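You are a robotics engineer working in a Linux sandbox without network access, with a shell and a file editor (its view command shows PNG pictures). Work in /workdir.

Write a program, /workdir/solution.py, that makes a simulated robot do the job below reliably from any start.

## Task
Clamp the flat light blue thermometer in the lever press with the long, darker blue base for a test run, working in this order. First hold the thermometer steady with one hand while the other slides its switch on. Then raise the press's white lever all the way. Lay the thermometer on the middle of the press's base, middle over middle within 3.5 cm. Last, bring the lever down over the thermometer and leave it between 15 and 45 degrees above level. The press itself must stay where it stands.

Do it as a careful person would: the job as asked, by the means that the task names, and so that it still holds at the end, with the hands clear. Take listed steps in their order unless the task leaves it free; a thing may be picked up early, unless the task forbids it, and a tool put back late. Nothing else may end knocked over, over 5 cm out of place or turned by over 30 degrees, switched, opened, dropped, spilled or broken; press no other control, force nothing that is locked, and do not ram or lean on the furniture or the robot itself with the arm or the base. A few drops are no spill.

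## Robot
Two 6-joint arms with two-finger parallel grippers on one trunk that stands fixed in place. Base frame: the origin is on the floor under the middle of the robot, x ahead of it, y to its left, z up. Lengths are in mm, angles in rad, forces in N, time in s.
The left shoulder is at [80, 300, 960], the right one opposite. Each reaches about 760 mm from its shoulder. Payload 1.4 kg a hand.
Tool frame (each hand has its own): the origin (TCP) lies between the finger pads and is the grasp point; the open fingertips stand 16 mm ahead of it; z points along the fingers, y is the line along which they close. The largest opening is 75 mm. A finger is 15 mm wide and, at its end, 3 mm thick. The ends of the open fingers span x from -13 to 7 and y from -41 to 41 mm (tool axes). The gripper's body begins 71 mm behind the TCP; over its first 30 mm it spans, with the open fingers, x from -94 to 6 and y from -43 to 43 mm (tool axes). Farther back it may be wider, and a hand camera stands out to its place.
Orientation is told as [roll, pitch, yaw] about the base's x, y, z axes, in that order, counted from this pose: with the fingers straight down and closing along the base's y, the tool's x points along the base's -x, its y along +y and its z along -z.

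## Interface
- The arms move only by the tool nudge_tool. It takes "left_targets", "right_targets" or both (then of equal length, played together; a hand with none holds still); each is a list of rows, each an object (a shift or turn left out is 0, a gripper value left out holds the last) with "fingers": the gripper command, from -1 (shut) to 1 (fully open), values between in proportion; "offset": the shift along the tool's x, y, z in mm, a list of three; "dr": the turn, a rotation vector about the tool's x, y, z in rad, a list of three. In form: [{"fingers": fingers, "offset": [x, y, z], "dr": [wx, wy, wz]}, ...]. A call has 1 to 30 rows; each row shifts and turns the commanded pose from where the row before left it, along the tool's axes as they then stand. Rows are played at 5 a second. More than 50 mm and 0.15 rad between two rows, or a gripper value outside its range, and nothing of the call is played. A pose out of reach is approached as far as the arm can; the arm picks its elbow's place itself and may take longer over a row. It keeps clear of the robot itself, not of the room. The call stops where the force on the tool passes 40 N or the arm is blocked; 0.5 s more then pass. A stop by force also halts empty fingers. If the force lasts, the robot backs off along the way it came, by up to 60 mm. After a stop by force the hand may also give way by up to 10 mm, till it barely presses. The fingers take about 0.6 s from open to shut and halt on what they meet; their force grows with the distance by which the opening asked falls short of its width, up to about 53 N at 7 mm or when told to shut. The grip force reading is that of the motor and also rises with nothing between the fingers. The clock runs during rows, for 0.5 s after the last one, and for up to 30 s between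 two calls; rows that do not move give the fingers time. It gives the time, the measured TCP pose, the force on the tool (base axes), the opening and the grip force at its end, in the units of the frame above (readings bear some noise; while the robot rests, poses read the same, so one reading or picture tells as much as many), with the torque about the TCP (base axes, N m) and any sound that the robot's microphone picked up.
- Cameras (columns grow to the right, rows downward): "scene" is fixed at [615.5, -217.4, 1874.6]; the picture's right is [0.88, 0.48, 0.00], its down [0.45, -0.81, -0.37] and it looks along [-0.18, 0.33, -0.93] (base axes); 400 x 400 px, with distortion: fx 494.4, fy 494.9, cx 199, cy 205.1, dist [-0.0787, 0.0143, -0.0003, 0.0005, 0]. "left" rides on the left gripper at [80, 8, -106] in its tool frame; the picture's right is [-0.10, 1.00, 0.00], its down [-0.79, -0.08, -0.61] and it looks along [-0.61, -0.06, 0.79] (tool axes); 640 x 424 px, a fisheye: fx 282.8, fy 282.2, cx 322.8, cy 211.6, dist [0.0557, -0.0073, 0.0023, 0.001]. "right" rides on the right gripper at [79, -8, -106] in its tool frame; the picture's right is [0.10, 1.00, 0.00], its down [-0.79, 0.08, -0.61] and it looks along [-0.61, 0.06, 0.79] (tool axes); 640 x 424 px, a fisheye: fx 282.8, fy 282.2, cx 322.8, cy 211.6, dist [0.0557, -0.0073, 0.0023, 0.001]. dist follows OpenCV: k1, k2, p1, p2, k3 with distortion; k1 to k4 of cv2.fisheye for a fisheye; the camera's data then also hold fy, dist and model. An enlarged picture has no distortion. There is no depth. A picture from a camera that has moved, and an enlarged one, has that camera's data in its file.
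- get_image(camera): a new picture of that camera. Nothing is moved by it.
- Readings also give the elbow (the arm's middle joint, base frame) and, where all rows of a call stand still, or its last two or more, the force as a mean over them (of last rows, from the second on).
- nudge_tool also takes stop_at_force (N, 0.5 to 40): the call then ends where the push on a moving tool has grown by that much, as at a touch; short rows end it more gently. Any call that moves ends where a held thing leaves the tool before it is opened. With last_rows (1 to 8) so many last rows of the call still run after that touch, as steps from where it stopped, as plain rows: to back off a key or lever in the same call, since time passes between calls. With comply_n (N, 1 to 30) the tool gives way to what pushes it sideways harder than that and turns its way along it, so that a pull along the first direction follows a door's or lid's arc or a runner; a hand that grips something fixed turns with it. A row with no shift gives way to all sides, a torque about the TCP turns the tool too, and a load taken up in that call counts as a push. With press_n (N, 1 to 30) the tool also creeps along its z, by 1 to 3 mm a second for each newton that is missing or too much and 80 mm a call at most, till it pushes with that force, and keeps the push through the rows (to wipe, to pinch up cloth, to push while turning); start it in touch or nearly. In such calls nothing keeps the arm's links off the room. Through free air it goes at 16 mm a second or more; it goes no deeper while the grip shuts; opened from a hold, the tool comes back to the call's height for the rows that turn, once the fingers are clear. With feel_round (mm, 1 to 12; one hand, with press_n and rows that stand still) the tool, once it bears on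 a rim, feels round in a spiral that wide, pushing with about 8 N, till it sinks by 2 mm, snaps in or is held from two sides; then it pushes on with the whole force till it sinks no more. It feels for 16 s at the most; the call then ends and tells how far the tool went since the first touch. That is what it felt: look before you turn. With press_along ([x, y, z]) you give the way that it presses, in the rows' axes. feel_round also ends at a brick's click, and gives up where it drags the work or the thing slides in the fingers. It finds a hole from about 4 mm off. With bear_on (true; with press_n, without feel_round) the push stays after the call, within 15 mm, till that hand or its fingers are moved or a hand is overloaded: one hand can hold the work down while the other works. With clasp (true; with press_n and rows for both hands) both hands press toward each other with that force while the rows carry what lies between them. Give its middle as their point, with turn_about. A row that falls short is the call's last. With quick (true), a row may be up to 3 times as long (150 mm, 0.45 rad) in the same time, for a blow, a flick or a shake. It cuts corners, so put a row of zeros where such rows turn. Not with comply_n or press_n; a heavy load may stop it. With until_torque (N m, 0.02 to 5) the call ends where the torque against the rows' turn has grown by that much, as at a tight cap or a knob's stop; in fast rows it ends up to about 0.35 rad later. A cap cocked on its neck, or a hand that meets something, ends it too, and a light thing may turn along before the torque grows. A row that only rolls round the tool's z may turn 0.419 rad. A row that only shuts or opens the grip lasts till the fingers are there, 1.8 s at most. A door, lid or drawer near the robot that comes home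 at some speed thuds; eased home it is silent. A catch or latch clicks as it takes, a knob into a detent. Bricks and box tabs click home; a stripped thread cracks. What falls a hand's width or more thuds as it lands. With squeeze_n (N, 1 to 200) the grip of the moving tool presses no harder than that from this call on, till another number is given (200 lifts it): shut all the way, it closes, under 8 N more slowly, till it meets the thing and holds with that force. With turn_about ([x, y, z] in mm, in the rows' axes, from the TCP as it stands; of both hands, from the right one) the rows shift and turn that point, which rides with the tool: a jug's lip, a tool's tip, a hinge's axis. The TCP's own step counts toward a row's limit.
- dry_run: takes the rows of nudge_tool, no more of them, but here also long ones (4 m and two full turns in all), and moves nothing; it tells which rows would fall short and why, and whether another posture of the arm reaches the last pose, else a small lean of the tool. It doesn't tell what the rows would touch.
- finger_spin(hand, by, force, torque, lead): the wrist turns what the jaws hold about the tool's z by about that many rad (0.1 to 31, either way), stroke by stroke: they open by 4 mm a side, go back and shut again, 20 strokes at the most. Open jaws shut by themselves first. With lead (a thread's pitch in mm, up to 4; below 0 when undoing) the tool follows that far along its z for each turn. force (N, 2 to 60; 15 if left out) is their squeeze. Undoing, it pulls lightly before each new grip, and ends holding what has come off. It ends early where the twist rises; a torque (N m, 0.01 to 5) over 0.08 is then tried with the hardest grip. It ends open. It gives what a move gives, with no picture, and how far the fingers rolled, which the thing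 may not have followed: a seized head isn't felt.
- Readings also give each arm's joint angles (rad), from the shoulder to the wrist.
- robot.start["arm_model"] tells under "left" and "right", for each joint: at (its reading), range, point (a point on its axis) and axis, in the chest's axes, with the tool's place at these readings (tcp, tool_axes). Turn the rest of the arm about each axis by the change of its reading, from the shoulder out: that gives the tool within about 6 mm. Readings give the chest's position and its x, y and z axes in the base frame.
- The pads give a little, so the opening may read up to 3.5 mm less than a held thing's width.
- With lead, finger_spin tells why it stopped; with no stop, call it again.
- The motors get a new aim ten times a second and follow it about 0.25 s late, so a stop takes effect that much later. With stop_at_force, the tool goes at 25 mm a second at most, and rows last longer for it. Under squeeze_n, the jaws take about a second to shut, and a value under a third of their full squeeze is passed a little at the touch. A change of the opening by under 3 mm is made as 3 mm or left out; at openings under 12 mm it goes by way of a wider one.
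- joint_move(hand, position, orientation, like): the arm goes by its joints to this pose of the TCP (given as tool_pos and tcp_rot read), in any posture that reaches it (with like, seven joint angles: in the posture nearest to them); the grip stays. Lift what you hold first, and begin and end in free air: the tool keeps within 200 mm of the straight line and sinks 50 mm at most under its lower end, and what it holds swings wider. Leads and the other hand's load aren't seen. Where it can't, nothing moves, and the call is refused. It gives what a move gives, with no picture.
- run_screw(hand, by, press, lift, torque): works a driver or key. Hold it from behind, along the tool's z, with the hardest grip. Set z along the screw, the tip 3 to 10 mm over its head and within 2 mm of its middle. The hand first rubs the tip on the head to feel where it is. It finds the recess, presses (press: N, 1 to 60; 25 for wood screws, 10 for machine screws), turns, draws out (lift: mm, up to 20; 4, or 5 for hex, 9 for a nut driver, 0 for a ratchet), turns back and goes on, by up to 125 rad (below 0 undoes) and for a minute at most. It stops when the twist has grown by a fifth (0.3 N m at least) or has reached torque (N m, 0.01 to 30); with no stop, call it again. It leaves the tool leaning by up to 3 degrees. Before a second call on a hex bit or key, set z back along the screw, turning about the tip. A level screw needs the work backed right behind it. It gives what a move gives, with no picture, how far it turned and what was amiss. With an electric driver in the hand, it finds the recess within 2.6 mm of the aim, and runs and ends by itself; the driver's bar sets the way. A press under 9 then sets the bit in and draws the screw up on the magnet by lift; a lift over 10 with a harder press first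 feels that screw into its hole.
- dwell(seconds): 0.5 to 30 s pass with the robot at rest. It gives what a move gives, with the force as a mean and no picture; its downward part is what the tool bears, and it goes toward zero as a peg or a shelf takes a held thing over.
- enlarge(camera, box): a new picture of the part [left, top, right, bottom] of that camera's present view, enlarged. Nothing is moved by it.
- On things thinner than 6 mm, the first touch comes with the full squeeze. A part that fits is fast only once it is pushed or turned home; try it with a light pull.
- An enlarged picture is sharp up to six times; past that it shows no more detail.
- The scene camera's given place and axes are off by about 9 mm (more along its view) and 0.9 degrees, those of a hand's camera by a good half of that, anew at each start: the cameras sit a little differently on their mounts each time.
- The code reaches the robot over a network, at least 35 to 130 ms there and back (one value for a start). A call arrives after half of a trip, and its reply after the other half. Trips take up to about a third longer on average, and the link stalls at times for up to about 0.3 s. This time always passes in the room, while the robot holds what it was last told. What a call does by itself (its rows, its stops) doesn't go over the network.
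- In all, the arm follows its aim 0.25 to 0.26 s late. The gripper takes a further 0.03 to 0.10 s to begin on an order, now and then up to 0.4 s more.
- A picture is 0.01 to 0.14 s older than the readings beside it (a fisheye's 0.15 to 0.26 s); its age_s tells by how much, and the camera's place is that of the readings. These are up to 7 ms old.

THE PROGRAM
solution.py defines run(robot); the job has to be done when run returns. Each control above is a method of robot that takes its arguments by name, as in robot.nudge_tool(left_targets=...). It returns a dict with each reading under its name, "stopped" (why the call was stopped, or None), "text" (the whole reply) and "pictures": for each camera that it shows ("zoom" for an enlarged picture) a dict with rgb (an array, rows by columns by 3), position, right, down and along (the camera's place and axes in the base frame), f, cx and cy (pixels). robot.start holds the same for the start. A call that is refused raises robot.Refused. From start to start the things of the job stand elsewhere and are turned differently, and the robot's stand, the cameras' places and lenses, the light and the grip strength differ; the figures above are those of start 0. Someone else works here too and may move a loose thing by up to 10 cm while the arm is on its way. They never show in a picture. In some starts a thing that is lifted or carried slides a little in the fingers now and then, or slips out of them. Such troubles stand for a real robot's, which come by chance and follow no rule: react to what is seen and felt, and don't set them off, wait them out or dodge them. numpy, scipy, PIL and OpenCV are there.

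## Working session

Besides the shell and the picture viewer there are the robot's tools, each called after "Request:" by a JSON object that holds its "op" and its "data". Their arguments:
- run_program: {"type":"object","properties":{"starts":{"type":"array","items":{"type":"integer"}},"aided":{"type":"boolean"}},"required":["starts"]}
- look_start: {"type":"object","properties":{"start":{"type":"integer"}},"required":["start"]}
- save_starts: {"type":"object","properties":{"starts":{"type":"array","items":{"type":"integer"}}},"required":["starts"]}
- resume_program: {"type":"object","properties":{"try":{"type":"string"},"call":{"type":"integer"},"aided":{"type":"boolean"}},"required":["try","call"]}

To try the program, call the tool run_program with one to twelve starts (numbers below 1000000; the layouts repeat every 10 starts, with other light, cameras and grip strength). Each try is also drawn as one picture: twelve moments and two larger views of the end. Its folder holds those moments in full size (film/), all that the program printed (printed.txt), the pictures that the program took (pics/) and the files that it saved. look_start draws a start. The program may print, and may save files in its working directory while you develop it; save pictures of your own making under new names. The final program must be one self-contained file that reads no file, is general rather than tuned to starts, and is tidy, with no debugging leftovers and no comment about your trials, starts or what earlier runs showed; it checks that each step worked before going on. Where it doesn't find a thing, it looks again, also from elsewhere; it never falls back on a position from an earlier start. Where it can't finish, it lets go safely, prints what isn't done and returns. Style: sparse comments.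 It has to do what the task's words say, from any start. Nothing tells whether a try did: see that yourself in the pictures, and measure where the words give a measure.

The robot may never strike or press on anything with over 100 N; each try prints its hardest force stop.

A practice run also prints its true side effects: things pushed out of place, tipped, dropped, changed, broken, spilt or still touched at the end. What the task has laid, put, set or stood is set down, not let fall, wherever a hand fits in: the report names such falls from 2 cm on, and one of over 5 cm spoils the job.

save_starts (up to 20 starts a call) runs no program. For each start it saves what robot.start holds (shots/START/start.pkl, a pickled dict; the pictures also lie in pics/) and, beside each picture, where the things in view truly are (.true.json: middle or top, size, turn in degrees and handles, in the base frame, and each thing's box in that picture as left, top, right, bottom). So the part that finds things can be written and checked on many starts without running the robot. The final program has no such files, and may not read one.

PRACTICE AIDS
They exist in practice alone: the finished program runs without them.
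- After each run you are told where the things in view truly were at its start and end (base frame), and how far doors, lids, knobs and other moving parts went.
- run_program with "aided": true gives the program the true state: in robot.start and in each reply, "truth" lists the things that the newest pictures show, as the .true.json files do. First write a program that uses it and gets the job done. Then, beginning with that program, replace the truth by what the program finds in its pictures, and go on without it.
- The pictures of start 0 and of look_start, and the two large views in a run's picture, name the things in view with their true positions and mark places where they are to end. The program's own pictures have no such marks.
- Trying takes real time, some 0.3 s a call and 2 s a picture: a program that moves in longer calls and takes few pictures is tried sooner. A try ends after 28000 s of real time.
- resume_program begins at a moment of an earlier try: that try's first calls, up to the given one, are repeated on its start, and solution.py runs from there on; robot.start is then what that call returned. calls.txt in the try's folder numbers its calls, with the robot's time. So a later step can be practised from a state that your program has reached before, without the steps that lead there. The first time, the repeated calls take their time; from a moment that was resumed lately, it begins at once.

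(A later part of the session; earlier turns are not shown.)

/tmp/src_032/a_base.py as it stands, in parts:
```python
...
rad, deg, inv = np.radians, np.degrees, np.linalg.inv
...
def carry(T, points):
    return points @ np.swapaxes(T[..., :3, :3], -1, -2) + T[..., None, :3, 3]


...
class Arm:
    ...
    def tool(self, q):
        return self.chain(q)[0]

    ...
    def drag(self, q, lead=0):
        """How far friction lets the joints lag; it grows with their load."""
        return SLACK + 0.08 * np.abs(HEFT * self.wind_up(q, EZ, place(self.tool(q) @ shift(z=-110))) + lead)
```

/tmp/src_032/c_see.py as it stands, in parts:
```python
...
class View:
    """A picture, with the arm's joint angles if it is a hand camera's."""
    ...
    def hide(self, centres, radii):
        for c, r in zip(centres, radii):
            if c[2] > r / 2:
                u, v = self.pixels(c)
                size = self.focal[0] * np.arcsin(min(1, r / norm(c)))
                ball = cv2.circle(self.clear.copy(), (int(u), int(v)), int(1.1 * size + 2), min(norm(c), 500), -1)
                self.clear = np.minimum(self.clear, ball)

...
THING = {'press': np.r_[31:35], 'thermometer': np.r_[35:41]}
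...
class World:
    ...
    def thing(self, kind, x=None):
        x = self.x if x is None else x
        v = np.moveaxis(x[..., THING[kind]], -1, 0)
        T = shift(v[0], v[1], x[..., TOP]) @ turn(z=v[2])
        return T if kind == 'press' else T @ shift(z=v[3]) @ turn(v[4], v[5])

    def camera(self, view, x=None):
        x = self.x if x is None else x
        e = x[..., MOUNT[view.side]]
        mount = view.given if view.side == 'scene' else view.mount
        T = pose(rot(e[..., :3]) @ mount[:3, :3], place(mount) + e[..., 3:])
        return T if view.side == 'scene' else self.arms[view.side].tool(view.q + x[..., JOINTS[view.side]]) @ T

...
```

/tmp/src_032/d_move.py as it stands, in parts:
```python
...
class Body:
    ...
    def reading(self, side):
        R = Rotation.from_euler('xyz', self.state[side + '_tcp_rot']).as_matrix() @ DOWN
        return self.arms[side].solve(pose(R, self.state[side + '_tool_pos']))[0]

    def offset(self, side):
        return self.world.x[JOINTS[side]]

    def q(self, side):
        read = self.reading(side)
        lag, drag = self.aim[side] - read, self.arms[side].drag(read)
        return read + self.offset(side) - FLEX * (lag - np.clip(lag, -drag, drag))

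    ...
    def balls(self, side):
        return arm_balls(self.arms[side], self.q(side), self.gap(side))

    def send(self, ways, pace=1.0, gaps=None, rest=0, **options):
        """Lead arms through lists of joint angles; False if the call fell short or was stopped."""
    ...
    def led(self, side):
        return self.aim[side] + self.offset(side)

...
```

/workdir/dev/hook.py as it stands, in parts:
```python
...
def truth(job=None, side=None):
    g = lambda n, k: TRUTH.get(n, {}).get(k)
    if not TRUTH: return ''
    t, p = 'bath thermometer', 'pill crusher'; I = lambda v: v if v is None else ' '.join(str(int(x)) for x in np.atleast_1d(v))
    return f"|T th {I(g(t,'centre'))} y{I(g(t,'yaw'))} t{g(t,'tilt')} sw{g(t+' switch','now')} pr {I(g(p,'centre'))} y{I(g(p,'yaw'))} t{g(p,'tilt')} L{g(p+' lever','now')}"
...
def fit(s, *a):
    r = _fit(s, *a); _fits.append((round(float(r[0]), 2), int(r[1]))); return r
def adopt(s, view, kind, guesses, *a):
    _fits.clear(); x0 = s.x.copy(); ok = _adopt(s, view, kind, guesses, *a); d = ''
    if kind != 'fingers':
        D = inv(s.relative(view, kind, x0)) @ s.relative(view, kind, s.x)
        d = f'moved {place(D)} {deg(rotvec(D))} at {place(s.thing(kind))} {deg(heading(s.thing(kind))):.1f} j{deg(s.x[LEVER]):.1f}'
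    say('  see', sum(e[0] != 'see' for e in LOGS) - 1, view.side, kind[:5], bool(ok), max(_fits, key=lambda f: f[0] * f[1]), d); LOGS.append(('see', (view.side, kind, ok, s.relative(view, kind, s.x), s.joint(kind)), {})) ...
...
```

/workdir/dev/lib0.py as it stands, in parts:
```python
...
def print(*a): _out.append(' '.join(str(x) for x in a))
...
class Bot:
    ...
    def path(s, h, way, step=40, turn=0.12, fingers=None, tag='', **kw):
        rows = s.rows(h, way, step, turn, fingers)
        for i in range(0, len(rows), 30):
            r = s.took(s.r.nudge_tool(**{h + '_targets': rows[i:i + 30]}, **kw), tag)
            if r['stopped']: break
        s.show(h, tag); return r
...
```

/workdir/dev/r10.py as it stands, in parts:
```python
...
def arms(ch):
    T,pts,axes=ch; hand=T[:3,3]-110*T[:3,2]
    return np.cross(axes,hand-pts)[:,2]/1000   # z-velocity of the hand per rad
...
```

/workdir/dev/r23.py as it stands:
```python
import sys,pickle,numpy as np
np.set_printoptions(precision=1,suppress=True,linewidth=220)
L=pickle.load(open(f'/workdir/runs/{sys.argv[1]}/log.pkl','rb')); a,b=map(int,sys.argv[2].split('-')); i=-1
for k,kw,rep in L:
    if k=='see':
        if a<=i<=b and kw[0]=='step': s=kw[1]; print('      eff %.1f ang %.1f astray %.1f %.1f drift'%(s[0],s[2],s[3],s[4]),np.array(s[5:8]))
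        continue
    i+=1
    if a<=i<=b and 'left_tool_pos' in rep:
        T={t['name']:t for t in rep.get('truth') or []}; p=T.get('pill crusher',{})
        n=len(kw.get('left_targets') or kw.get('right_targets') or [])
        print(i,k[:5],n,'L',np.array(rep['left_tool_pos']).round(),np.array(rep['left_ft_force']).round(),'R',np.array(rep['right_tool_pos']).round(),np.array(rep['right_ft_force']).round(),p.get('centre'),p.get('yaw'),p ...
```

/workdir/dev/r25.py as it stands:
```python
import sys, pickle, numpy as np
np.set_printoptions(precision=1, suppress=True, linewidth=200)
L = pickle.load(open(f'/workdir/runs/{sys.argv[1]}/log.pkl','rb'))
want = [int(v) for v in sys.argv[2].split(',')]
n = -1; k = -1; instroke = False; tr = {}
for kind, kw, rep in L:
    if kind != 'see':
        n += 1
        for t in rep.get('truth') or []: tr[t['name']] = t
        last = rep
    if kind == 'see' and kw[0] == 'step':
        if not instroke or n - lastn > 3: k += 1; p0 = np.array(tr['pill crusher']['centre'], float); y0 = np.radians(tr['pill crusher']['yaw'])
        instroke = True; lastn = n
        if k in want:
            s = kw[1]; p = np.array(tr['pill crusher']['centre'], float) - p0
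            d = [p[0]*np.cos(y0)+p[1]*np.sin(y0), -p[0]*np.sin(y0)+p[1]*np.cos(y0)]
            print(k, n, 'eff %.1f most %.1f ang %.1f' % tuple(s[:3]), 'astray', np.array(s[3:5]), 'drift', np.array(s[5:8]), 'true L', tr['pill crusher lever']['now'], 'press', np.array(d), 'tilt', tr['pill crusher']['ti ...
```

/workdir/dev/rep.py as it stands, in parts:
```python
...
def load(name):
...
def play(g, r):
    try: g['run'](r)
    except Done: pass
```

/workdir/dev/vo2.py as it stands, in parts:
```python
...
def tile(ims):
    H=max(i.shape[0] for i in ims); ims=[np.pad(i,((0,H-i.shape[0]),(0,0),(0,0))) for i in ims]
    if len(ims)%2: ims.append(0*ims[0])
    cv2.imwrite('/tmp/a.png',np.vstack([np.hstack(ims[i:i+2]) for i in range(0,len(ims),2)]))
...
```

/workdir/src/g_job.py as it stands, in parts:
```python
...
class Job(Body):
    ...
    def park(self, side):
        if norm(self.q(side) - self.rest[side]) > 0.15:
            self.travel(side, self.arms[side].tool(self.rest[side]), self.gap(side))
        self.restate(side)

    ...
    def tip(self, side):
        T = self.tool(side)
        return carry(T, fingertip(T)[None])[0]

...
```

```bash
cd /workdir && grep -n -E "^STROKE|  n[0-9]|approach|  hold|  grip|  miss|!!|FAILED|END" runs/033_start240/out.txt | sed 's/|T th.*pr /| pr /' | cut -c1-230 | sed -n '7,60p'; python dev/r25.py 033_start265 2,3,4 | cut -c1-170
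```

```text
38:  END 20.31 | pr 572 123 910 y-22 t0 L20.1
39:STROKE 20.31 [40r l21 h18 a5.5 s15 W18- sl40] [80l l17 h20 a3.2 s22 W26+ sl0] gz [ 0.7 -0.7  0.2] hz [ 0.   0.7 -0.7]
42:  approach right True
43:  hold [-52.7   2.1  18.2 -52.5   0.2  17.5] [2.5, 2.9, 18.6] | pr 572 123 910 y-22 t0 L20.0
46:  approach left True
47:  grip 16.3 | pr 572 123 910 y-22 t0 L19.7
56:  n12 19:7 19:9 19:11 20:15 21:17 23:17 30:17 34:17 40:16 most 23 astray [0.9 5.9] drift [1.3 0.6 2. ] rot [1.9 1.5 1.5] ft [26. 20.] tilt 4 dL 1 slip 1.3
64:  END 40.65 | pr 576 129 910 y-13 t0 L40.5
65:STROKE 40.65 [60l l18 h20 a3.0 s13 W26+ sl0] [80l l18 h20 a3.0 s29 W26+ sl0] gz [-0.3  1.  -0. ] hz [ 0.2 -0.6 -0.8]
67:  approach left True
68:  hold [-75.3  -5.7  11.5 -76.4  -5.1  14.8] [-0.9, -0.5, 26.4] | pr 576 128 910 y-13 t0 L40.4
71:  approach right True
72:  grip 12.0 | pr 576 128 910 y-13 t0 L39.9
74:  n9 41:10 41:11 41:13 42:14 43:15 47:15 51:14 56:13 60:13 most 19 astray [ 7.2 -1.8] drift [-0.7 -0.2  0.7] rot [-0.3  0.8 -1. ] ft [24. 29.] tilt 0 dL -1 slip 0.0
82:  END 59.46 | pr 576 128 910 y-13 t0 L59.5
83:STROKE 59.46 [80l l18 h20 a2.9 s24 W27+ sl0] gz [0.  0.5 0.9] hz [ 0.2 -0.6 -0.8]
85:  approach left True
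86:  hold [-75.7  -7.7  11.5 -76.5  -7.3  13.4] [-1.0, 0.0, 27.2] | pr 576 126 910 y-12 t0 L59.4
89:  approach right True
90:  grip 24.3 | pr 576 126 910 y-12 t0 L59.2
99:  n17 60:7 60:10 60:13 60:16 62:19 67:19 75:18 79:18 79:20 most 20 astray [8.5 2. ] drift [ 1.7  2.1 -1.9] rot [-1.   2.8 -1.1] ft [29. 36.] tilt 0 dL 1 slip 0.4
107:  END 80.0 | pr 579 126 910 y-12 t0 L79.9
111:  approach left True
112:  hold [-70.5   8.1  16.6 -71.8   8.6  19. ] [0.0, 0.7, 23.1] | pr 579 126 910 y-12 t0 L79.9
129:  approach left True
130:  hold [-69.    1.7  14.9 -68.6   2.7  18.1] [0.3, 0.2, 22.3] | pr 563 130 910 y-12 t0 L79.8
140:STROKE 79.98 [70r l17 h18 a1.5 s6 W20+ sl33] [61r l17 h16 a1.6 s22 W19+ sl22] [32r l25 h30 a4.9 s7 W19+ sl33] gz [ 0.  -0.5  0.9] hz [ 0.3  0.5 -0.8]
143:  approach right True
144:  hold [-55.1 -17.6  15.9 -55.  -18.6  18.4] [-4.1, -2.0, 18.9] | pr 578 127 910 y-13 t0 L79.8
147:  approach left True
148:  miss [-2.2 -0.6 -8.4] [ 0.2  2.  -3.4  3.   0.4 -0.4]
150:FAILED the left hand did not get to the press | pr 578 127 910 y-13 t0 L79.6
157:STROKE 79.79 [70r l17 h18 a1.6 s19 W19+ sl33] [61r l17 h16 a1.9 s29 W19+ sl22] [32r l24 h30 a6.7 s14 W19+ sl33] gz [ 0.  -0.5  0.9] hz [ 0.2  0.6 -0.8]
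160:  approach right True
161:  hold [-55.1 -12.6  16.1 -53.9 -15.   18. ] [-1.0, 0.3, 18.5] | pr 578 128 910 y-13 t0 L79.6
164:  approach left True
165:  miss [ -2.8  -0.6 -12.3] [ 0.1  1.8 -3.8  3.5  0.2 -0. ]
167:FAILED the left hand did not get to the press | pr 578 127 910 y-13 t0 L79.4
174:STROKE 79.57 [70r l17 h18 a2.4 s26 W19+ sl33] [61r l17 h16 a3.2 s13 W19+ sl22] [32r l25 h30 a7.6 s20 W19+ sl33] gz [ 0.  -0.5  0.9] hz [ 0.2  0.6 -0.8]
177:  approach right True
178:  hold [-57.4 -19.4  13.8 -56.3 -21.   17.8] [-6.0, -3.9, 19.3] | pr 578 127 910 y-13 t0 L79.4
181:  approach left True
182:  miss [-5.4 -1.3  0.1] [ 0.   1.6 -3.9  3.3  0.6 -0.1]
184:FAILED the left hand did not get to the press | pr 578 127 910 y-13 t0 L79.2
191:STROKE 79.39 [70r l17 h18 a4.5 s19 W18+ sl33] [60l l17 h24 a5.6 s9 W24+ sl10] [32r l25 h24 a6.6 s14 W19+ sl22] gz [ 0.  -0.5  0.9] hz [ 0.3  0.5 -0.8]
194:  approach right True
195:  hold [-54.2 -18.8  17.6 -53.5 -20.2  20.9] [-4.4, -2.3, 18.0] | pr 578 128 910 y-13 t0 L79.2
198:  approach left True
199:  miss [-3.1  0.2 -5.1] [ 0.1  1.9 -3.4  3.   0.3 -0.5]
201:FAILED the left hand did not get to the press | pr 579 128 910 y-13 t0 L79.1
208:STROKE 79.24 [70r l17 h18 a4.0 s25 W19+ sl33] [60r l17 h16 a2.3 s17 W19+ sl22] [32r l25 h24 a6.7 s8 W19+ sl22] gz [ 0.  -0.5  0.9] hz [ 0.2  0.6 -0.8]
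211:  approach right True
212:  hold [-53.8 -18.   14.5 -53.  -19.3  16.9] [4.0, 1.8, 18.3] | pr 579 129 910 y-14 t0 L79.1
215:  approach left True
2 144 eff 7.5 most 21.0 ang 42.4 astray [ 2.6 -0.3] drift [-0.9  0.2 -0.9] true L 43.0 press [ 0. -0.] tilt 0 slip 0.0
2 145 eff 8.9 most 20.8 ang 42.3 astray [3.3 0.1] drift [-1.   0.1 -0.6] true L 43.1 press [ 0. -0.] tilt 0 slip 0.0
2 146 eff 10.3 most 20.8 ang 42.6 astray [3.7 0.5] drift [-0.3  0.7 -1.2] true L 43.1 press [ 1.  -0.2] tilt 0 slip 0.0
2 147 eff 11.7 most 20.8 ang 42.4 astray [4.3 1.4] drift [-0.3  0.2 -0.3] true L 43.2 press [ 1.  -0.2] tilt 0 slip 0.0
2 148 eff 13.1 most 20.8 ang 42.3 astray [5.  1.5] drift [-0.3  0.  -0.1] true L 43.2 press [ 1.  -0.2] tilt 0 slip 0.0
2 149 eff 14.5 most 20.8 ang 42.6 astray [5.3 0.9] drift [-0.8  1.3 -2.2] true L 43.5 press [ 1.  -0.2] tilt 0 slip 0.0
2 150 eff 15.8 most 20.8 ang 42.8 astray [6.  1.8] drift [-0.5 -0.1 -0.3] true L 43.9 press [ 1.  -0.2] tilt 0 slip 0.0
2 152 eff 17.2 most 20.8 ang 44.1 astray [6.3 1.6] drift [-0.9 -0.2 -0.7] true L 45.2 press [ 1.  -0.2] tilt 0 slip -0.9
2 154 eff 17.1 most 21.0 ang 47.2 astray [6.  0.9] drift [-1.   0.1 -2.5] true L 48.2 press [ 0.7 -1.2] tilt 0 slip -1.0
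2 156 eff 16.3 most 21.2 ang 52.2 astray [6.1 2.6] drift [-0.6 -1.1 -0.4] true L 53.0 press [ 0.7 -1.2] tilt 0 slip -0.6
2 158 eff 15.1 most 22.2 ang 56.6 astray [6.  1.6] drift [-0.8 -1.4 -2.6] true L 57.5 press [ 0.7 -1.2] tilt 0 slip -0.8
2 160 eff 14.4 most 23.5 ang 60.9 astray [5.5 2.4] drift [-0.2 -2.5 -2.7] true L 61.5 press [ 1.5 -2.4] tilt 0 slip -0.2
2 162 eff 13.7 most 25.2 ang 64.5 astray [5.3 2.5] drift [-0.2 -2.8 -2.4] true L 65.1 press [ 2.4 -2.7] tilt 0 slip -0.2
2 164 eff 13.7 most 28.8 ang 68.6 astray [6.3 4.1] drift [-1.  -4.  -1.2] true L 67.8 press [ 5.8 -1.5] tilt 0 slip -1.0
2 166 eff 13.1 most 28.8 ang 70.7 astray [5.3 3.8] drift [-1.  -3.7 -1.5] true L 69.7 press [ 6.8 -1.7] tilt 0 slip -1.0
3 192 eff 7.1 most 28.8 ang 69.7 astray [ 0.9 -2.6] drift [-0.6  0.7 -1.3] true L 69.5 press [ 0. -0.] tilt 0 slip 0.0
3 193 eff 9.1 most 28.8 ang 69.9 astray [ 1.5 -2.6] drift [-0.2  0.6 -1.2] true L 69.5 press [ 1.  -0.3] tilt 0 slip 0.0
3 195 eff 11.1 most 28.8 ang 70.5 astray [ 2.3 -2.8] drift [ 0.1  0.5 -1.1] true L 69.7 press [3.2 0.1] tilt 0 slip 0.1
3 197 eff 11.5 most 28.8 ang 71.4 astray [ 2.9 -2.9] drift [ 0.2  0.1 -1.2] true L 70.2 press [ 4.1 -0.2] tilt 0 slip 0.2
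3 199 eff 11.9 most 28.8 ang 73.4 astray [ 4.6 -3.9] drift [-0.9 -0.  -0.9] true L 71.1 press [ 8.2 -0.4] tilt 0 slip -0.9
3 201 eff 11.4 most 28.8 ang 76.2 astray [ 5.3 -4.9] drift [-0.7  0.1 -1. ] true L 73.2 press [10.1 -1. ] tilt 0 slip -0.7
3 203 eff 11.4 most 12.8 ang 80.1 astray [ 5.8 -5. ] drift [-0.9  0.5 -0.9] true L 75.8 press [13.6  0. ] tilt 0 slip -0.9
3 205 eff 10.9 most 12.8 ang 80.9 astray [ 5.2 -4.6] drift [-0.9  0.4 -0.9] true L 76.4 press [13.6  0. ] tilt 0 slip -0.9
3 207 eff 11.1 most 12.8 ang 81.9 astray [ 5.4 -4.7] drift [-0.6  0.6 -0.9] true L 76.9 press [14.6 -0.3] tilt 0 slip -0.6
4 254 eff 5.4 most 16.2 ang 77.4 astray [ 1.4 -3. ] drift [-0.1  0.2 -0.4] true L 76.8 press [ 0. -0.] tilt 0 slip 0.0
4 255 eff 7.4 most 16.2 ang 77.6 astray [ 1.8 -2.3] drift [ 0.7  0.  -0.1] true L 76.8 press [1.3 0.6] tilt 0 slip 0.0
4 256 eff 9.4 most 16.2 ang 77.6 astray [ 1.7 -2.2] drift [ 0.8  0.3 -0.4] true L 76.9 press [1.3 0.6] tilt 0 slip 0.0
4 258 eff 11.4 most 16.2 ang 78.6 astray [ 2.6 -1.7] drift [ 0.5  0.1 -0.4] true L 77.2 press [3.5 1. ] tilt 0 slip 0.5
4 259 eff 11.5 most 16.2 ang 79.1 astray [ 2.2 -1.6] drift [ 0.5  0.1 -0.5] true L 77.7 press [3.5 1. ] tilt 0 slip 0.0
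4 261 eff 13.5 most 16.2 ang 81.6 astray [ 2.5 -2. ] drift [-2.8  0.2 -0.5] true L 78.6 press [ 7.3 -0.3] tilt 0 slip -2.8
```

```bash
cd /workdir && awk '/^STROKE/{k++} k==4' runs/033_start265/out.txt | cut -c1-150 | head -24; for s in 262 234 240 250; do awk '/  grip/{f=1} /  n[0-9]/{f=0} f&&/see/{printf "%s%s%s ", $3=="left"?"l":"r", $5=="True"?"+":"-", $6} /  n[0-9]/{print ""}' runs/033_start$s/out.txt | tr -d '(,' | cut -c1-200; done; ls runs/033_start265/pics | sed -n '1,200p' | grep -E "^(195|196|198|200|202)_" | grep png
```

```text
STROKE 69.91 [80r l28 h14 a1.6 s9 W18+ sl0] gz [ 0.3  0.  -1. ] hz [-0.  -0.5 -0.8]
  see 178 right press True (0.78, 140) moved [ 2.6 -3.8  4.8] [-1.2 -0.1 -0.1] at [552.5 140.2 884.3] 106.1 j69.9
  see 180 right press True (0.74, 125) moved [-3.8 -1.7  0.1] [-0.1  0.  -0.4] at [552.8 139.7 883.9] 106.1 j69.9
  approach right True
  hold [-74.6  18.4  18.6 -72.2  20.9  16.4] [-3.3, -2.4, 16.7] |T th 545 -128 891 y-90 t0 sw0.0 pr 540 145 910 y107 t0 L69.6
  see 185 left press True (0.85, 112) moved [-7.1 12.8 12.5] [ 0.5  1.1 -0.5] at [552.8 139.1 882.1] 106.4 j69.9
  approach left True
  grip 21.9 |T th 545 -128 891 y-90 t0 sw0.0 pr 540 143 910 y107 t0 L69.5
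  see 191 right press False (0.19, 24) moved [0. 0. 0.] [-0.  0.  0.] at [552.8 139.1 882.1] 106.4 j69.9
  see 195 right press False (0.0, 0) moved [0. 0. 0.] [ 0.  0. -0.] at [552.8 139.1 882.1] 106.4 j70.5
  see 197 right press False (0.0, 0) moved [0. 0. 0.] [-0. -0.  0.] at [552.8 139.1 882.1] 106.4 j71.4
  see 199 right press False (0.17, 22) moved [-0.  0.  0.] [-0. -0.  0.] at [552.8 139.1 882.1] 106.4 j73.4
  see 201 right press False (0.0, 0) moved [0. 0. 0.] [-0. -0.  0.] at [552.8 139.1 882.1] 106.4 j76.2
  see 203 right press False (0.19, 24) moved [ 0. -0.  0.] [ 0. -0. -0.] at [552.8 139.1 882.1] 106.4 j80.1
  see 205 right press False (0.22, 27) moved [0. 0. 0.] [ 0.  0. -0.] at [552.8 139.1 882.1] 106.4 j80.9
  see 207 right press False (0.21, 25) moved [ 0.  0. -0.] [-0. -0.  0.] at [552.8 139.1 882.1] 106.4 j81.9
  n9 70:7 70:9 71:11 71:11 73:12 76:11 80:11 81:11 82:11 most 13 astray [ 5.8 -5. ] drift [-0.9  0.7 -1.3] rot [-0.9  1.6  0.8] ft [18. 21.] tilt 0 dL
  see 211 right press True (0.72, 84) moved [14.2  6.  -2.1] [ 0.5 -0.1  1.4] at [545.4 150.6 882. ] 107.6 j75.6
  see 216 scene press True (0.85, 163) moved [ 0.1 -3.8  0. ] [-0.  -0.  -0.1] at [549.  151.9 882. ] 107.5 j77.1
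  see 216 scene press True (0.85, 164) moved [ 0.1 -3.7  0. ] [-0.  -0.  -0.1] at [548.2 150.9 882.4] 107.4 j77.1
  see 216 scene press True (0.87, 167) moved [ 0. -0.  0.] [-0. -0. -0.] at [548.2 150.9 882.4] 107.4 j77.1
  see 216 scene press False (0.85, 164) moved [-0.  0.  0.] [ 0. -0. -0.] at [548.2 150.9 882.4] 107.4 j77.1
  see 217 scene therm True (0.92, 121) moved [ 0.  -0.  -0.1] [ 0.  0. -0.] at [ 552.3 -135.6  882.4] -1.0 j77.1
  see 217 scene therm True (0.89, 117) moved [ 0.  -0.  -0.1] [ 0.  0. -0.] at [ 552.3 -135.6  882.4] -1.0 j77.1
r-0.38 r-0.35 r-0.39 r-0.36 r-0.34 r-0.27 r-0.32 r-0.29 r-0.32 r-0.41 
r-0.31 r-0.25 r-0.34 r-0.3 r-0.33 
r-0.48 r-0.0 r-0.0 r-0.0 r-0.0 r-0.0 r-0.0 r-0.0 r-0.0 r-0.0 r-0.0 r-0.0 r-0.0 r-0.0 r-0.0 r-0.0 
r-0.0 
r-0.0 
r+0.58 r+0.6 r+0.65 r+0.63 r-0.26 
r-0.0 r-0.0 r-0.0 r-0.0 r-0.0 r-0.0 r-0.17 r-0.0 r-0.0 
l-0.36 
l-0.33 
l-0.28 
r-0.33 
r+0.58 
r-0.0 r-0.0 r-0.0 
r-0.25 r-0.27 r-0.28 r-0.28 r-0.32 r-0.3 r-0.27 r-0.0 
l-0.37 
l-0.0 l-0.0 l-0.0 l-0.0 l-0.0 l-0.0 l-0.0 l-0.0 
r-0.29 
r-0.0 
r-0.0 r-0.34 
l-0.41 
l-0.35 
200_zoom.png
```

```bash
cd /workdir && cat dev/rep.py; sed -n '140,150p' runs/033_start240/out.txt | cut -c1-170; ls runs/033_start240/pics | grep png | tr '\n' ' ' | cut -c1-1500; ls runs/033_start240/film
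```

```text
"""Deterministic replay of a run's log with its own solution.py:  from rep import load"""
import pickle, glob, numpy as np
class Done(BaseException): pass
def load(name):
    d = glob.glob(f'/workdir/runs/{name}')[0]
    g = {}
    exec(open(d + '/solution.py').read().split('# ---- dev hooks')[0], g)
    L = [e for e in pickle.load(open(d + '/log.pkl', 'rb')) if e[0] != 'see']
    TR = {t['name']: t for t in L[0][2].get('truth') or []}
    class Rep:
        start = L[0][2]; i = 0; log = L; truth = TR
        class Refused(Exception): pass
        def __getattr__(s, k):
            def f(**kw):
                s.i += 1
                if s.i >= len(L): raise Done
                assert L[s.i][0] == k, (s.i, k)
                for t in L[s.i][2].get('truth') or []: TR[t['name']] = t
                return L[s.i][2]
            return f
    for k in ('say', 'truth', 'show', 'rel', 'step', 'flush'): g[k] = lambda *a: ''
    np.set_printoptions(precision=1, suppress=True, linewidth=220)
    return g, Rep()
def play(g, r):
    try: g['run'](r)
    except Done: pass
STROKE 79.98 [70r l17 h18 a1.5 s6 W20+ sl33] [61r l17 h16 a1.6 s22 W19+ sl22] [32r l25 h30 a4.9 s7 W19+ sl33] gz [ 0.  -0.5  0.9] hz [ 0.3  0.5 -0.8]
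  see 240 right press True (0.72, 102) moved [-11.    8.4  -0.4] [0.8 1.1 1.4] at [592.4 120.2 876.1] -12.1 j80.0
  see 242 right press True (0.82, 80) moved [-2.4  0.8  3.3] [0.2 0.1 0.3] at [592.  119.9 876.2] -12.0 j80.0
  approach right True
  hold [-55.1 -17.6  15.9 -55.  -18.6  18.4] [-4.1, -2.0, 18.9] |T th 591 -47 891 y-90 t0 sw0.0 pr 578 127 910 y-13 t0 L79.8
  see 253 left press True (0.63, 37) moved [-0.7  0.6  1.1] [ 0.1 -0.3 -0. ] at [592.  119.8 876.4] -12.0 j80.0
  see 255 left press True (0.7, 42) moved [1.4 0.6 2.1] [-0.1 -0.2  0.2] at [592.2 119.8 876.3] -12.0 j80.0
  approach left True
  miss [-2.2 -0.6 -8.4] [ 0.2  2.  -3.4  3.   0.4 -0.4]
  see 265 right press True (0.72, 69) moved [ -3.   -5.2 -11.1] [-1.3  0.8 -0.7] at [591.8 118.9 876.5] -12.7 j80.0
FAILED the left hand did not get to the press |T th 591 -47 891 y-90 t0 sw0.0 pr 578 127 910 y-13 t0 L79.6
000_left.png 000_right.png 000_scene.png 004_scene.png 005_zoom.png 006_scene.png 007_zoom.png 008_scene.png 010_left.png 014_right.png 017_zoom.png 021_right.png 024_right.png 031_left.png 033_left.png 039_right.png 051_right.png 053_right.png 063_right.png 070_zoom.png 071_zoom.png 074_right.png 076_right.png 088_left.png 090_left.png 096_right.png 103_right.png 106_right.png 108_right.png 110_right.png 112_right.png 114_right.png 116_right.png 121_right.png 127_zoom.png 128_zoom.png 132_left.png 140_right.png 142_right.png 146_left.png 161_left.png 167_zoom.png 168_zoom.png 170_left.png 181_right.png 183_right.png 187_left.png 197_left.png 199_left.png 202_left.png 204_left.png 206_left.png 208_left.png 210_left.png 216_left.png 222_zoom.png 223_zoom.png 225_left.png 227_left.png 246_zoom.png 247_zoom.png 250_left.png 252_left.png 267_zoom.png 268_zoom.png 271_right.png 274_right.png 285_left.png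 287_left.png 298_right.png 303_zoom.png 304_zoom.png 307_right.png 309_right.png 318_left.png 320_left.png 331_right.png 336_zoom.png 337_zoom.png 340_right.png 342_right.png 351_left.png 353_left.png 363_right.png 369_zoom.png 370_zoom.png 372_right.png 374_right.png 382_left.png 384_left.png 394_right.png 400_zoom.png 401_zoom.png 403_right.png 405_right.png 415_left.png 417_left.png 426_right.png 434_right.png 439_zoom.png 440_zoom.png 
00_0s.png
01_14s.png
02_68s.png
03_92s.png
04_138s.png
05_171s.png
06_229s.png
07_284s.png
08_352s.png
09_435s.png
10_552s.png
11_680s.png
```

```bash
cd /workdir && python dev/r23.py 033_start240 253-263 | cut -c1-200; python - <<'EOF'
import pickle, numpy as np, cv2
L=[e for e in pickle.load(open('/workdir/runs/033_start240/log.pkl','rb')) if e[0]!='see']
for i in range(255,263):
    r=L[i][2]
    if 'left_joint angles' in r: print(i, np.round(np.degrees(r['left_joint angles']),1), np.round(r['left_elbow']), 'R', np.round(r['right_elbow']))
a=np.asarray(L[255][2]['pictures']['left']['rgb'])[...,::-1]
b=cv2.imread('/workdir/runs/033_start240/film/09_435s.png'); print(b.shape)
b=cv2.resize(b,(int(b.shape[1]*424/b.shape[0]),424))
cv2.imwrite('/tmp/v.png',np.hstack([a,b]))
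print([ (i,round(L[i][2]['t'])) for i in (250,255,260,265,290)])
EOF
```

```text
254 nudge 2 L [ 619.  134. 1067.] [-5.  2. -1.] R [513. 103. 895.] [-3. -2. 20.] [578.0, 127.0, 910.0] -13.0 0 79.7
256 nudge 3 L [ 640.  118. 1074.] [-6.  1. -0.] R [513. 103. 895.] [-3. -2. 19.] [578.0, 127.0, 910.0] -13.0 0 79.7
257 nudge 1 L [ 646.  115. 1063.] [1. 0. 0.] R [513. 103. 895.] [-3. -2. 19.] [578.0, 127.0, 910.0] -13.0 0 79.7
258 nudge 1 L [ 643.  114. 1078.] [-1.  1. -4.] R [513. 103. 895.] [-3. -2. 20.] [578.0, 127.0, 910.0] -13.0 0 79.7
259 nudge 1 L [ 644.  113. 1079.] [-4.  1. -1.] R [513. 103. 895.] [-3. -1. 19.] [578.0, 127.0, 910.0] -13.0 0 79.7
260 nudge 1 L [ 646.  113. 1073.] [-3.  1.  1.] R [513. 103. 895.] [-3. -2. 20.] [578.0, 127.0, 910.0] -13.0 0 79.7
261 nudge 1 L [ 647.  113. 1069.] [-3.  1.  1.] R [513. 103. 895.] [-2. -3. 20.] [578.0, 127.0, 910.0] -13.0 0 79.7
262 nudge 1 L [ 642.  114. 1061.] [ 7. -1. -1.] R [513. 103. 895.] [-2. -2. 20.] [578.0, 127.0, 910.0] -13.0 0 79.7
263 nudge 4 L [ 642.  114. 1061.] [ 5. -1. -1.] R [513. 103. 895.] [-3. -2. 20.] [578.0, 127.0, 910.0] -13.0 0 79.7
256 [  8.7  30.    0.   96.8 -44.3  56.6   0.3] [ 210.  277. 1189.] R [ 259. -152. 1093.]
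257 [  9.   31.9   0.   94.9 -42.3  56.6  -0.1] [ 217.  275. 1184.] R [ 259. -152. 1093.]
258 [  9.1  30.4   0.   94.5 -41.8  56.5  -0.1] [ 212.  276. 1188.] R [ 259. -152. 1093.]
259 [  9.2  30.5   0.   94.3 -41.7  56.7   0.2] [ 212.  275. 1187.] R [ 259. -152. 1093.]
260 [  9.1  31.2   0.   94.  -41.5  56.6   0.2] [ 215.  275. 1186.] R [ 259. -152. 1093.]
261 [  9.1  31.7   0.   93.8 -41.4  56.6   0.2] [ 217.  275. 1185.] R [ 259. -152. 1093.]
262 [  9.1  31.3   0.   96.7 -44.2  56.8   0.2] [ 215.  275. 1186.] R [ 259. -152. 1093.]
(400, 640, 3)Traceback (most recent call last):
  File "<stdin>", line 10, in <module>
KeyError: 't'
```

View /tmp/v.png

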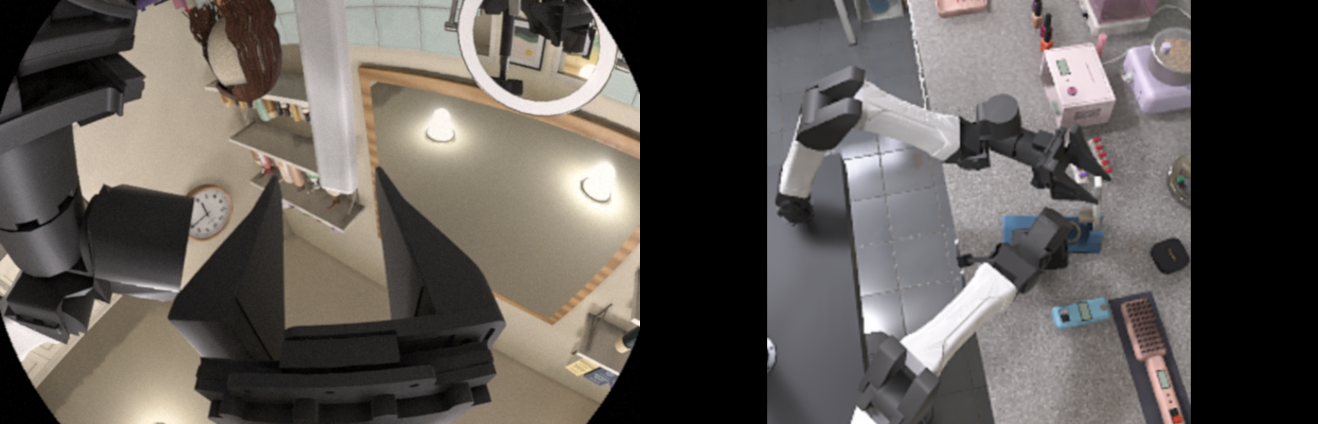

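```bash
cd /workdir && OMP_NUM_THREADS=1 timeout 550 python - <<'EOF'
import sys; sys.path.insert(0,'dev')
from rep import *
g, r = load('033_start240')
Body=g['Body']; send=Body.send
def spy(self, ways, *a, **k):
    ok = send(self, ways, *a, **k)
    if 246<=r.i<=266 and 'left' in ways:
        print(r.i, 'aim', np.degrees(self.aim['left']), 'read', np.degrees(self.reading('left')), 'lag', np.degrees(self.aim['left']-self.reading('left')), 'apart', round(float(g['apart'](g['coarse'](self.arms['left'], self.led('left'),46), g['coarse'](self.arms['right'], self.led('right'),0)))), round(float(g['apart'](self.balls('left'), self.balls('right')))))
        if r.i in (256,): print('drag', np.degrees(self.arms['left'].drag(self.reading('left'))), 'range', np.degrees(self.arms['left'].low), np.degrees(self.arms['left'].high), 'right aim', np.degrees(self.aim['right']), np.degrees(self.reading('right')))
    if r.i>266: raise Done
    return ok
Body.send=spy
play(g,r)
print(r.log[262][2]['text'][:900]); print(r.log[262][1])
EOF
```

```text
251 aim [  0.6 -15.7  90.3  85.1   0.9   0.6] read [ -0.  -18.8  94.9  81.7   0.8  -0.7] lag [ 0.7  3.2 -4.6  3.5  0.1  1.3] apart 249 188
252 aim [ -4.6  23.3  95.9 -35.3  38.5  -1.3] read [ -4.3  21.5  98.5 -37.9  37.8  -1. ] lag [-0.3  1.8 -2.6  2.6  0.6 -0.3] apart 97 41
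254 aim [ -7.2  27.9  86.8 -30.1  35.3  -0.3] read [ -7.1  26.1  90.6 -34.   35.   -0.3] lag [-0.1  1.8 -3.8  3.9  0.3 -0.1] apart 78 30
256 aim [ -9.1  32.4  78.4 -26.2  33.4  -0.2] read [ -8.8  30.   83.1 -30.6  33.3  -0.3] lag [-0.3  2.4 -4.7  4.4  0.   0.1] apart 66 22
drag [0.2 0.9 0.6 0.7 0.3 0.3] range [-173.   -88.   -11.8  -74.2  -88.  -118. ] [148.  118.  161.2 101.8  88.  118. ] right aim [36.8 69.2 31.4 75.4 -1.8 43.1] [36.8 59.6 27.2 59.6 -7.  45.7]
257 aim [ -9.4  34.1  77.1 -24.9  33.4   0. ] read [ -9.   31.8  81.2 -28.6  33.3   0.1] lag [-0.4  2.2 -4.1  3.7  0.  -0.1] apart 61 21
258 aim [ -9.4  30.9  77.1 -24.9  33.6  -0.3] read [ -9.1  30.5  80.8 -28.1  33.5   0.1] lag [-0.3  0.5 -3.7  3.2  0.1 -0.4] apart 69 20
259 aim [ -9.4  32.1  77.1 -24.9  33.6  -0.6] read [ -9.2  30.5  80.6 -28.   33.3  -0.2] lag [-0.2  1.6 -3.6  3.2  0.3 -0.3] apart 65 19
260 aim [ -8.9  33.2  77.1 -24.9  33.8  -0.6] read [ -9.1  31.2  80.2 -27.7  33.4  -0.2] lag [ 0.2  1.9 -3.1  2.9  0.3 -0.4] apart 66 20
261 aim [ -8.9  33.5  77.1 -24.9  33.8  -0.6] read [ -9.1  31.7  80.2 -27.8  33.3  -0.2] lag [ 0.2  1.9 -3.1  2.9  0.4 -0.4] apart 65 20
262 aim [ -9.1  31.6  80.4 -27.9  33.3  -0.2] read [ -9.1  31.3  83.  -30.5  33.2  -0.2] lag [ 0.   0.3 -2.5  2.6  0.2  0. ] apart 64 19
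263 aim [ -9.1  31.6  80.4 -27.9  33.3  -0.2] read [ -9.1  31.3  83.  -30.5  33.2  -0.2] lag [ 0.   0.3 -2.6  2.7  0.2  0. ] apart 64 19
264 aim [ -4.1  21.5 100.2 -39.3  38.2  -1.3] read [ -4.3  21.2 102.4 -41.9  37.4  -0.6] lag [ 0.3  0.3 -2.2  2.5  0.8 -0.7] apart 101 40
266 aim [  0.8 -16.   89.5  84.7   0.9   0.4] read [  0.3 -18.8  94.4  81.3   0.8  -0.6] lag [ 0.5  2.8 -4.9  3.4  0.1  1. ] apart 248 186
t: 437.0
left_tool_pos: [641.8, 114.5, 1061.4]
left_tcp_rot: [2.592, -1.464, 2.953]
left_ft_force: [7.0, -1.3, -1.4]
left_ft_torque: [0.05, 0.05, -0.02]
left_finger_gap: 46.4
left_grasp_force: 0.2
left_joint angles: [0.159, 0.546, 0.0, 1.688, -0.771, 0.991, 0.003]
left_elbow: [214.9, 274.8, 1186.1]
right_tool_pos: [513.4, 103.1, 895.2]
right_tcp_rot: [0.515, -0.319, -0.204]
right_ft_force: [-2.3, -2.2, 20.2]
right_ft_torque: [0.32, -0.29, -0.04]
right_finger_gap: 0.0
right_grasp_force: 26.6
right_joint angles: [0.642, 1.042, 0.0, 0.71, 0.801, 1.449, 0.799]
right_elbow: [259.1, -152.0, 1092.9]
left joints allow a turn about the tool's z of: [1.92, -1.92]
chest position: [-0.1, -0.2, 960.3]
chest axes: [[1.0, 0.0, 0.0004], [0.0, 1.0, 0.0001], [-0.0004, -0.0001, 1.0]]
{'left_targets': [{'offset': [-6.020144602845562, -5.234390006173726, -6.36579574695304], 'dr': [-0.0038355238845472453, -0.02414282222029778, 0.022437590021553298]}]}
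```

```bash
cd /workdir && cat > dev/r26.py <<'EOF'
import sys; sys.path.insert(0,'/workdir/dev')
from rep import *
g, r = load(sys.argv[1]); upto=int(sys.argv[2])
Job=g['Job']; park=Job.park; last={}
def spy(self, side):
    park(self, side)
    lag=np.degrees(self.aim[side]-self.reading(side))
    if side not in last or np.abs(lag-last[side]).max()>0.5: print(r.i, side, lag, 'drag', np.degrees(self.arms[side].drag(self.reading(side))))
    last[side]=lag
    if r.i>upto: raise Done
Job.park=spy
play(g,r)
EOF
OMP_NUM_THREADS=1 timeout 550 python dev/r26.py 033_start240 245; grep -n '!!' runs/033_start240/out.txt | cut -c1-200
```

```text
2 left [ 0.1 -0.1  0.1 -0.1  0.2  0.1] drag [0.2 0.4 0.5 0.3 0.3 0.3]
3 right [-0.1  0.  -0.   0.  -0.  -0.1] drag [0.2 0.4 0.5 0.3 0.3 0.3]
11 left [ 0.3  0.   0.3  0.2 -0.3  0.4] drag [0.2 0.4 0.5 0.3 0.3 0.3]
14 right [-0.1 -0.6  0.4  0.6  0.3 -0.4] drag [0.2 0.4 0.5 0.3 0.3 0.3]
54 left [-0.2 -0.5  0.6  0.6 -0.   0.2] drag [0.2 0.4 0.5 0.3 0.3 0.3]
139 right [-0.3 -0.1  0.4  0.3 -0.   0.1] drag [0.2 0.4 0.5 0.3 0.3 0.3]
142 left [ 0.3 -0.5  1.2 -0.6  0.   0.8] drag [0.2 0.4 0.5 0.3 0.3 0.3]
190 right [-1.  -0.3  0.4  0.5 -0.6 -0.5] drag [0.2 0.4 0.5 0.3 0.3 0.3]
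193 left [ 0.5  2.9 -3.5  2.9 -0.2  0.7] drag [0.2 0.4 0.5 0.3 0.3 0.3]
235 left [ 0.9  3.1 -4.4  3.6  0.   1.4] drag [0.2 0.4 0.5 0.3 0.3 0.3]
266 left [ 0.5  2.8 -4.9  3.4  0.1  1. ] drag [0.2 0.4 0.5 0.3 0.3 0.3]
```

```bash
cd /workdir && OMP_NUM_THREADS=1 timeout 550 python - <<'EOF'
import sys; sys.path.insert(0,'dev')
from rep import *
g, r = load('033_start240')
Body=g['Body']; send=Body.send
def spy(self, ways, *a, **k):
    ok = send(self, ways, *a, **k)
    if (118<=r.i<=138 or 158<=r.i<=192) and 'left' in ways and (r.i%2==0 or r.i>186):
        A=self.arms['left']; D=g['inv'](A.tool(self.reading('left')))@A.tool(self.aim['left'])
        print(r.i, 'aim', np.degrees(self.aim['left']), 'read', np.degrees(self.reading('left')), 'lead', round(float(g['norm'](g['place'](D)))), round(float(np.degrees(g['norm'](g['rotvec'](D)))),1), self.state['left_ft_force'])
    if r.i>192: raise Done
    return ok
Body.send=spy
play(g,r)
EOF
```

```text
126 aim [ -4.9  61.6  47.9  90.8  19.2 -29.2] read [ -4.6  53.   42.5  85.9  38.1 -32.9] lead 128 25.8 [5.0, -1.8, 26.1]
128 aim [ -5.   61.7  48.1  92.4  19.2 -29.1] read [ -4.6  52.9  42.7  85.8  38.2 -33. ] lead 130 27.1 [9.8, -2.4, 25.1]
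130 aim [ -5.   61.8  48.4  94.2  19.1 -29. ] read [ -4.6  52.6  43.2  85.4  38.2 -33.1] lead 132 28.8 [11.6, -2.4, 26.6]
132 aim [ -5.1  61.8  48.5  94.8  19.1 -28.9] read [ -4.6  53.2  42.1  86.4  38.2 -33.1] lead 133 28.9 [11.8, -3.6, 26.6]
134 aim [ -5.1  61.8  48.5  94.8  19.1 -28.9] read [ -4.6  53.2  42.2  86.4  38.2 -33.1] lead 132 28.8 [9.8, -2.7, 26.0]
162 aim [-6.5 65.4 39.8 92.9 20.2 -5.1] read [-6.2 56.2 34.8 89.8 38.  -9.2] lead 125 23.8 [2.6, -2.3, 26.6]
164 aim [-6.6 65.5 40.2 95.9 20.2 -5. ] read [-6.2 55.8 35.3 89.5 38.1 -9.1] lead 128 26.4 [11.0, -1.9, 27.8]
166 aim [-6.7 65.6 40.6 98.9 20.1 -4.9] read [-6.2 55.9 35.2 89.7 38.2 -9.1] lead 130 28.9 [12.2, -3.2, 26.9]
168 aim [ -6.8  65.7  41.  101.6  20.1  -4.8] read [-6.2 56.5 34.6 90.3 38.1 -9.2] lead 132 30.9 [9.5, -2.9, 26.3]
170 aim [ -6.9  65.8  41.4 104.6  20.   -4.8] read [-6.2 54.8 37.9 87.5 38.2 -9.3] lead 135 35.0 [16.7, -2.6, 27.3]
172 aim [ -6.9  65.8  41.4 104.8  20.   -4.8] read [-6.2 54.8 37.8 87.5 38.2 -9.3] lead 135 35.1 [15.5, -2.2, 27.4]
174 aim [ -6.9  65.9  41.4 105.   20.   -4.7] read [-6.2 54.6 38.2 87.2 38.2 -9.6] lead 135 35.3 [14.5, -2.6, 26.2]
176 aim [ -6.9  65.9  41.4 105.   20.   -4.7] read [-6.2 54.6 38.3 87.1 38.2 -9.6] lead 135 35.4 [14.3, -2.2, 26.4]
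178 aim [ -6.9  65.9  41.5 105.1  20.   -4.7] read [-6.2 54.5 38.4 87.  38.1 -9.6] lead 136 35.5 [17.7, -3.7, 28.8]
180 aim [ -6.9  65.9  41.5 105.4  20.   -4.7] read [-6.2 54.5 38.5 86.8 38.1 -9.6] lead 136 35.8 [9.1, -2.7, 25.2]
182 aim [ -6.9  65.9  41.4 104.9  20.   -4.7] read [-6.2 54.5 38.4 86.7 38.1 -9.7] lead 136 35.5 [9.7, -3.8, 26.1]
184 aim [ -6.9  65.9  41.5 105.2  20.   -4.7] read [-6.1 54.5 38.3 86.5 38.  -9.7] lead 137 36.1 [18.2, -3.6, 28.3]
186 aim [-6.  57.5 42.  83.4 29.5 -7.9] read [ -5.8  50.9  43.7  79.7  39.1 -10.7] lead 65 12.2 [-4.3, -0.4, 13.5]
191 aim [ -5.8  50.4  43.8  79.5  39.6 -10.9] read [ -5.7  48.   48.9  74.5  40.2 -11.7] lead 3 2.0 [8.9, 1.5, 2.2]
192 aim [-0.5 45.6 39.5 90.3 41.3 -4.9] read [-0.8 43.5 45.2 85.9 40.9 -5.6] lead 11 0.6 [-7.4, -1.4, -2.7]
```

```bash
cd /workdir && cat > dev/r27.py <<'EOF'
import sys; sys.path.insert(0,'/workdir/dev')
from rep import *
import time
g, r = load(sys.argv[1])
Job=g['Job']; old=Job.footing; View=g['View']; inv=g['inv']; carry=g['carry']; THING=g['THING']
out=[]
def new(self, side):
    res=old(self, side); w=self.world; t0=time.process_time()
    view=View(r.log[r.i][2]['pictures'][side], side, self.arms[side], self.reading(side)); view.q=self.q(side)-self.offset(side)
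    for arm in g['SIDES']:
        c,ra=self.balls(arm); n=g['HAND'] if arm==side else len(ra)
        view.hide(carry(inv(w.camera(view)), c[:n]), ra[:n])
    known=w.x, w.P.copy()
    w.P[THING['press'], THING['press']] += np.square([7, 7, 0.04, 0.08])
    guesses=np.tile(w.x,(4,1)); guesses[:, THING['press'][:2]] += np.outer([-6,0,6,12], w.thing('press')[:2,0])
    fits=[w.fit(view,'press',x,8)[:2] for x in guesses]
    sh=w.adopt(view,'press',guesses,0.52)
    seat=carry(inv(w.thing('press')), self.tip(side)[None])[0]; w.x,w.P=known
    T=r.truth['pill crusher']; P=g['shift'](*T['centre'])@g['turn'](z=np.radians(T['yaw']))
    print(r.i, side[0], 'L%.0f'%np.degrees(w.x[34]), '%.2f'%sh, 'best %.2f %d'%max(fits), seat, 'true', carry(inv(P), self.tip(side)[None])[0][:2], 'cpu %.1f'%(time.process_time()-t0))
    return res
Job.footing=new
play(g,r)
EOF
(OMP_NUM_THREADS=1 timeout 560 python dev/r27.py 033_start265 > /tmp/a265.txt 2>&1 &  OMP_NUM_THREADS=1 timeout 560 python dev/r27.py 033_start262 > /tmp/a262.txt 2>&1 & wait); cat /tmp/a265.txt | tail -n +12 | cut -c1-110; echo; cat /tmp/a262.txt | tail -n +14 | cut -c1-110
```

```text
106 r L35 0.54 best 0.54 57 [-50.5   7.   16.2] true [-45.1  -3.4] cpu 0.3
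108 r L39 0.52 best 0.52 54 [-48.8   7.   16. ] true [-45.   -3.2] cpu 0.3
110 r L42 0.00 best 0.51 53 [-36.9   7.9  16.3] true [-44.9  -2.9] cpu 0.3
143 r L43 0.57 best 0.57 47 [-67.8  13.2  13.7] true [-76.9   2.3] cpu 0.3
152 r L44 0.62 best 0.62 48 [-68.   12.9  13.1] true [-78.7   2.4] cpu 0.3
154 r L47 0.90 best 0.90 66 [-68.8  12.5  11.4] true [-78.6   3.7] cpu 0.3
156 r L52 0.59 best 0.59 42 [-67.9  13.2  13.4] true [-78.2   3.8] cpu 0.3
158 r L57 0.91 best 0.91 63 [-70.3  12.4  11.4] true [-78.3   3.5] cpu 0.3
160 r L61 0.91 best 0.91 63 [-69.7  12.5  11.5] true [-78.6   3.6] cpu 0.3
162 r L64 0.97 best 0.97 66 [-69.6  12.7  11.6] true [-79.4   5. ] cpu 0.3
164 r L69 0.93 best 0.93 63 [-70.   13.5  12.4] true [-83.7   4.2] cpu 0.3
166 r L71 0.91 best 0.91 60 [-74.4  13.8  12.2] true [-84.6   4.8] cpu 0.3
191 r L70 0.62 best 0.62 76 [-86.9  21.9  14.9] true [-81.4  11.7] cpu 0.3
195 r L71 0.65 best 0.65 77 [-76.6  20.8  13.6] true [-84.3  13.6] cpu 0.3
197 r L71 0.68 best 0.68 81 [-77.5  20.7  13.6] true [-85.1  13.5] cpu 0.3
199 r L73 0.63 best 0.63 76 [-82.1  21.6  13.9] true [-90.3  13.7] cpu 0.3
201 r L76 0.68 best 0.68 79 [-84.3  21.8  13.9] true [-92.   14.4] cpu 0.3
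203 r L80 0.62 best 0.62 74 [-87.9  22.6  14.2] true [-95.6  13.9] cpu 0.3
205 r L81 0.61 best 0.61 71 [-88.2  22.4  14. ] true [-95.7  13.8] cpu 0.3
207 r L82 0.62 best 0.62 72 [-89.4  22.8  14.2] true [-96.3  14.2] cpu 0.3
253 r L77 0.65 best 0.65 83 [-85.1  21.6  15.1] true [-84.   13.2] cpu 0.4
258 r L79 0.54 best 0.54 67 [-84.6  21.6  14.7] true [-86.8  13.8] cpu 0.4
261 r L82 0.61 best 0.61 73 [-84.4  22.6  14.5] true [-93.9  15.4] cpu 0.4
329 r L79 0.67 best 0.67 60 [-58.3  21.5  14.8] true [-70.8  13. ] cpu 0.3
387 r L50 0.88 best 0.88 132 [-59.2  14.1  14. ] true [-73.2   6.7] cpu 0.3

97 r L35 0.72 best 0.72 85 [-56.4   6.7  13.5] true [-49.9   5. ] cpu 0.3
99 r L38 0.73 best 0.73 88 [-58.1   7.2  14.4] true [-49.8   4.6] cpu 0.3
128 r L36 0.00 best 0.50 46 [-65.1  11.7  16.9] true [-56.4  10.7] cpu 0.3
134 r L38 0.00 best 0.52 48 [-66.9  12.8  15.1] true [-58.2  11.8] cpu 0.3
136 r L40 0.77 best 0.77 67 [-66.7  12.7  14.4] true [-58.2  12.1] cpu 0.3
138 r L43 0.00 best 0.48 36 [-67.   12.   16.4] true [-58.3  11. ] cpu 0.3
140 r L48 0.00 best 0.46 30 [-66.8  11.5  16.6] true [-58.2  10.6] cpu 0.3
142 r L53 0.00 best 0.48 31 [-66.8  11.5  16.6] true [-58.1  10.6] cpu 0.3
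144 r L57 0.00 best 0.45 29 [-66.6  11.6  16.5] true [-58.6  11.3] cpu 0.3
146 r L61 0.00 best 0.48 31 [-66.2  12.   15.8] true [-58.9  11. ] cpu 0.3
148 r L64 0.71 best 0.71 46 [-64.6  12.6  14.5] true [-58.6  12.6] cpu 0.3
150 r L68 0.00 best 0.47 31 [-63.2  11.8  16.1] true [-59.3  11. ] cpu 0.3
152 r L71 0.00 best 0.45 30 [-63.   11.9  16.1] true [-59.8  11.8] cpu 0.3
154 r L74 0.00 best 0.48 32 [-62.9  12.   16.1] true [-59.7  11.9] cpu 0.3
156 r L78 0.00 best 0.52 34 [-62.9  11.8  16.1] true [-60.3  11. ] cpu 0.3
158 r L80 0.00 best 0.50 33 [-62.6  11.8  16.2] true [-60.8  11.6] cpu 0.3
160 r L81 0.00 best 0.52 34 [-62.7  11.8  16.1] true [-61.6  11. ] cpu 0.3
162 r L82 0.00 best 0.47 31 [-62.5  11.8  16.1] true [-61.4  11. ] cpu 0.3
227 r L78 0.80 best 0.80 86 [-58.6  23.   15.5] true [-46.9  20.8] cpu 0.4
269 r L61 0.00 best 0.42 34 [-59.6  21.8  14.4] true [-48.3  22.8] cpu 0.3
```

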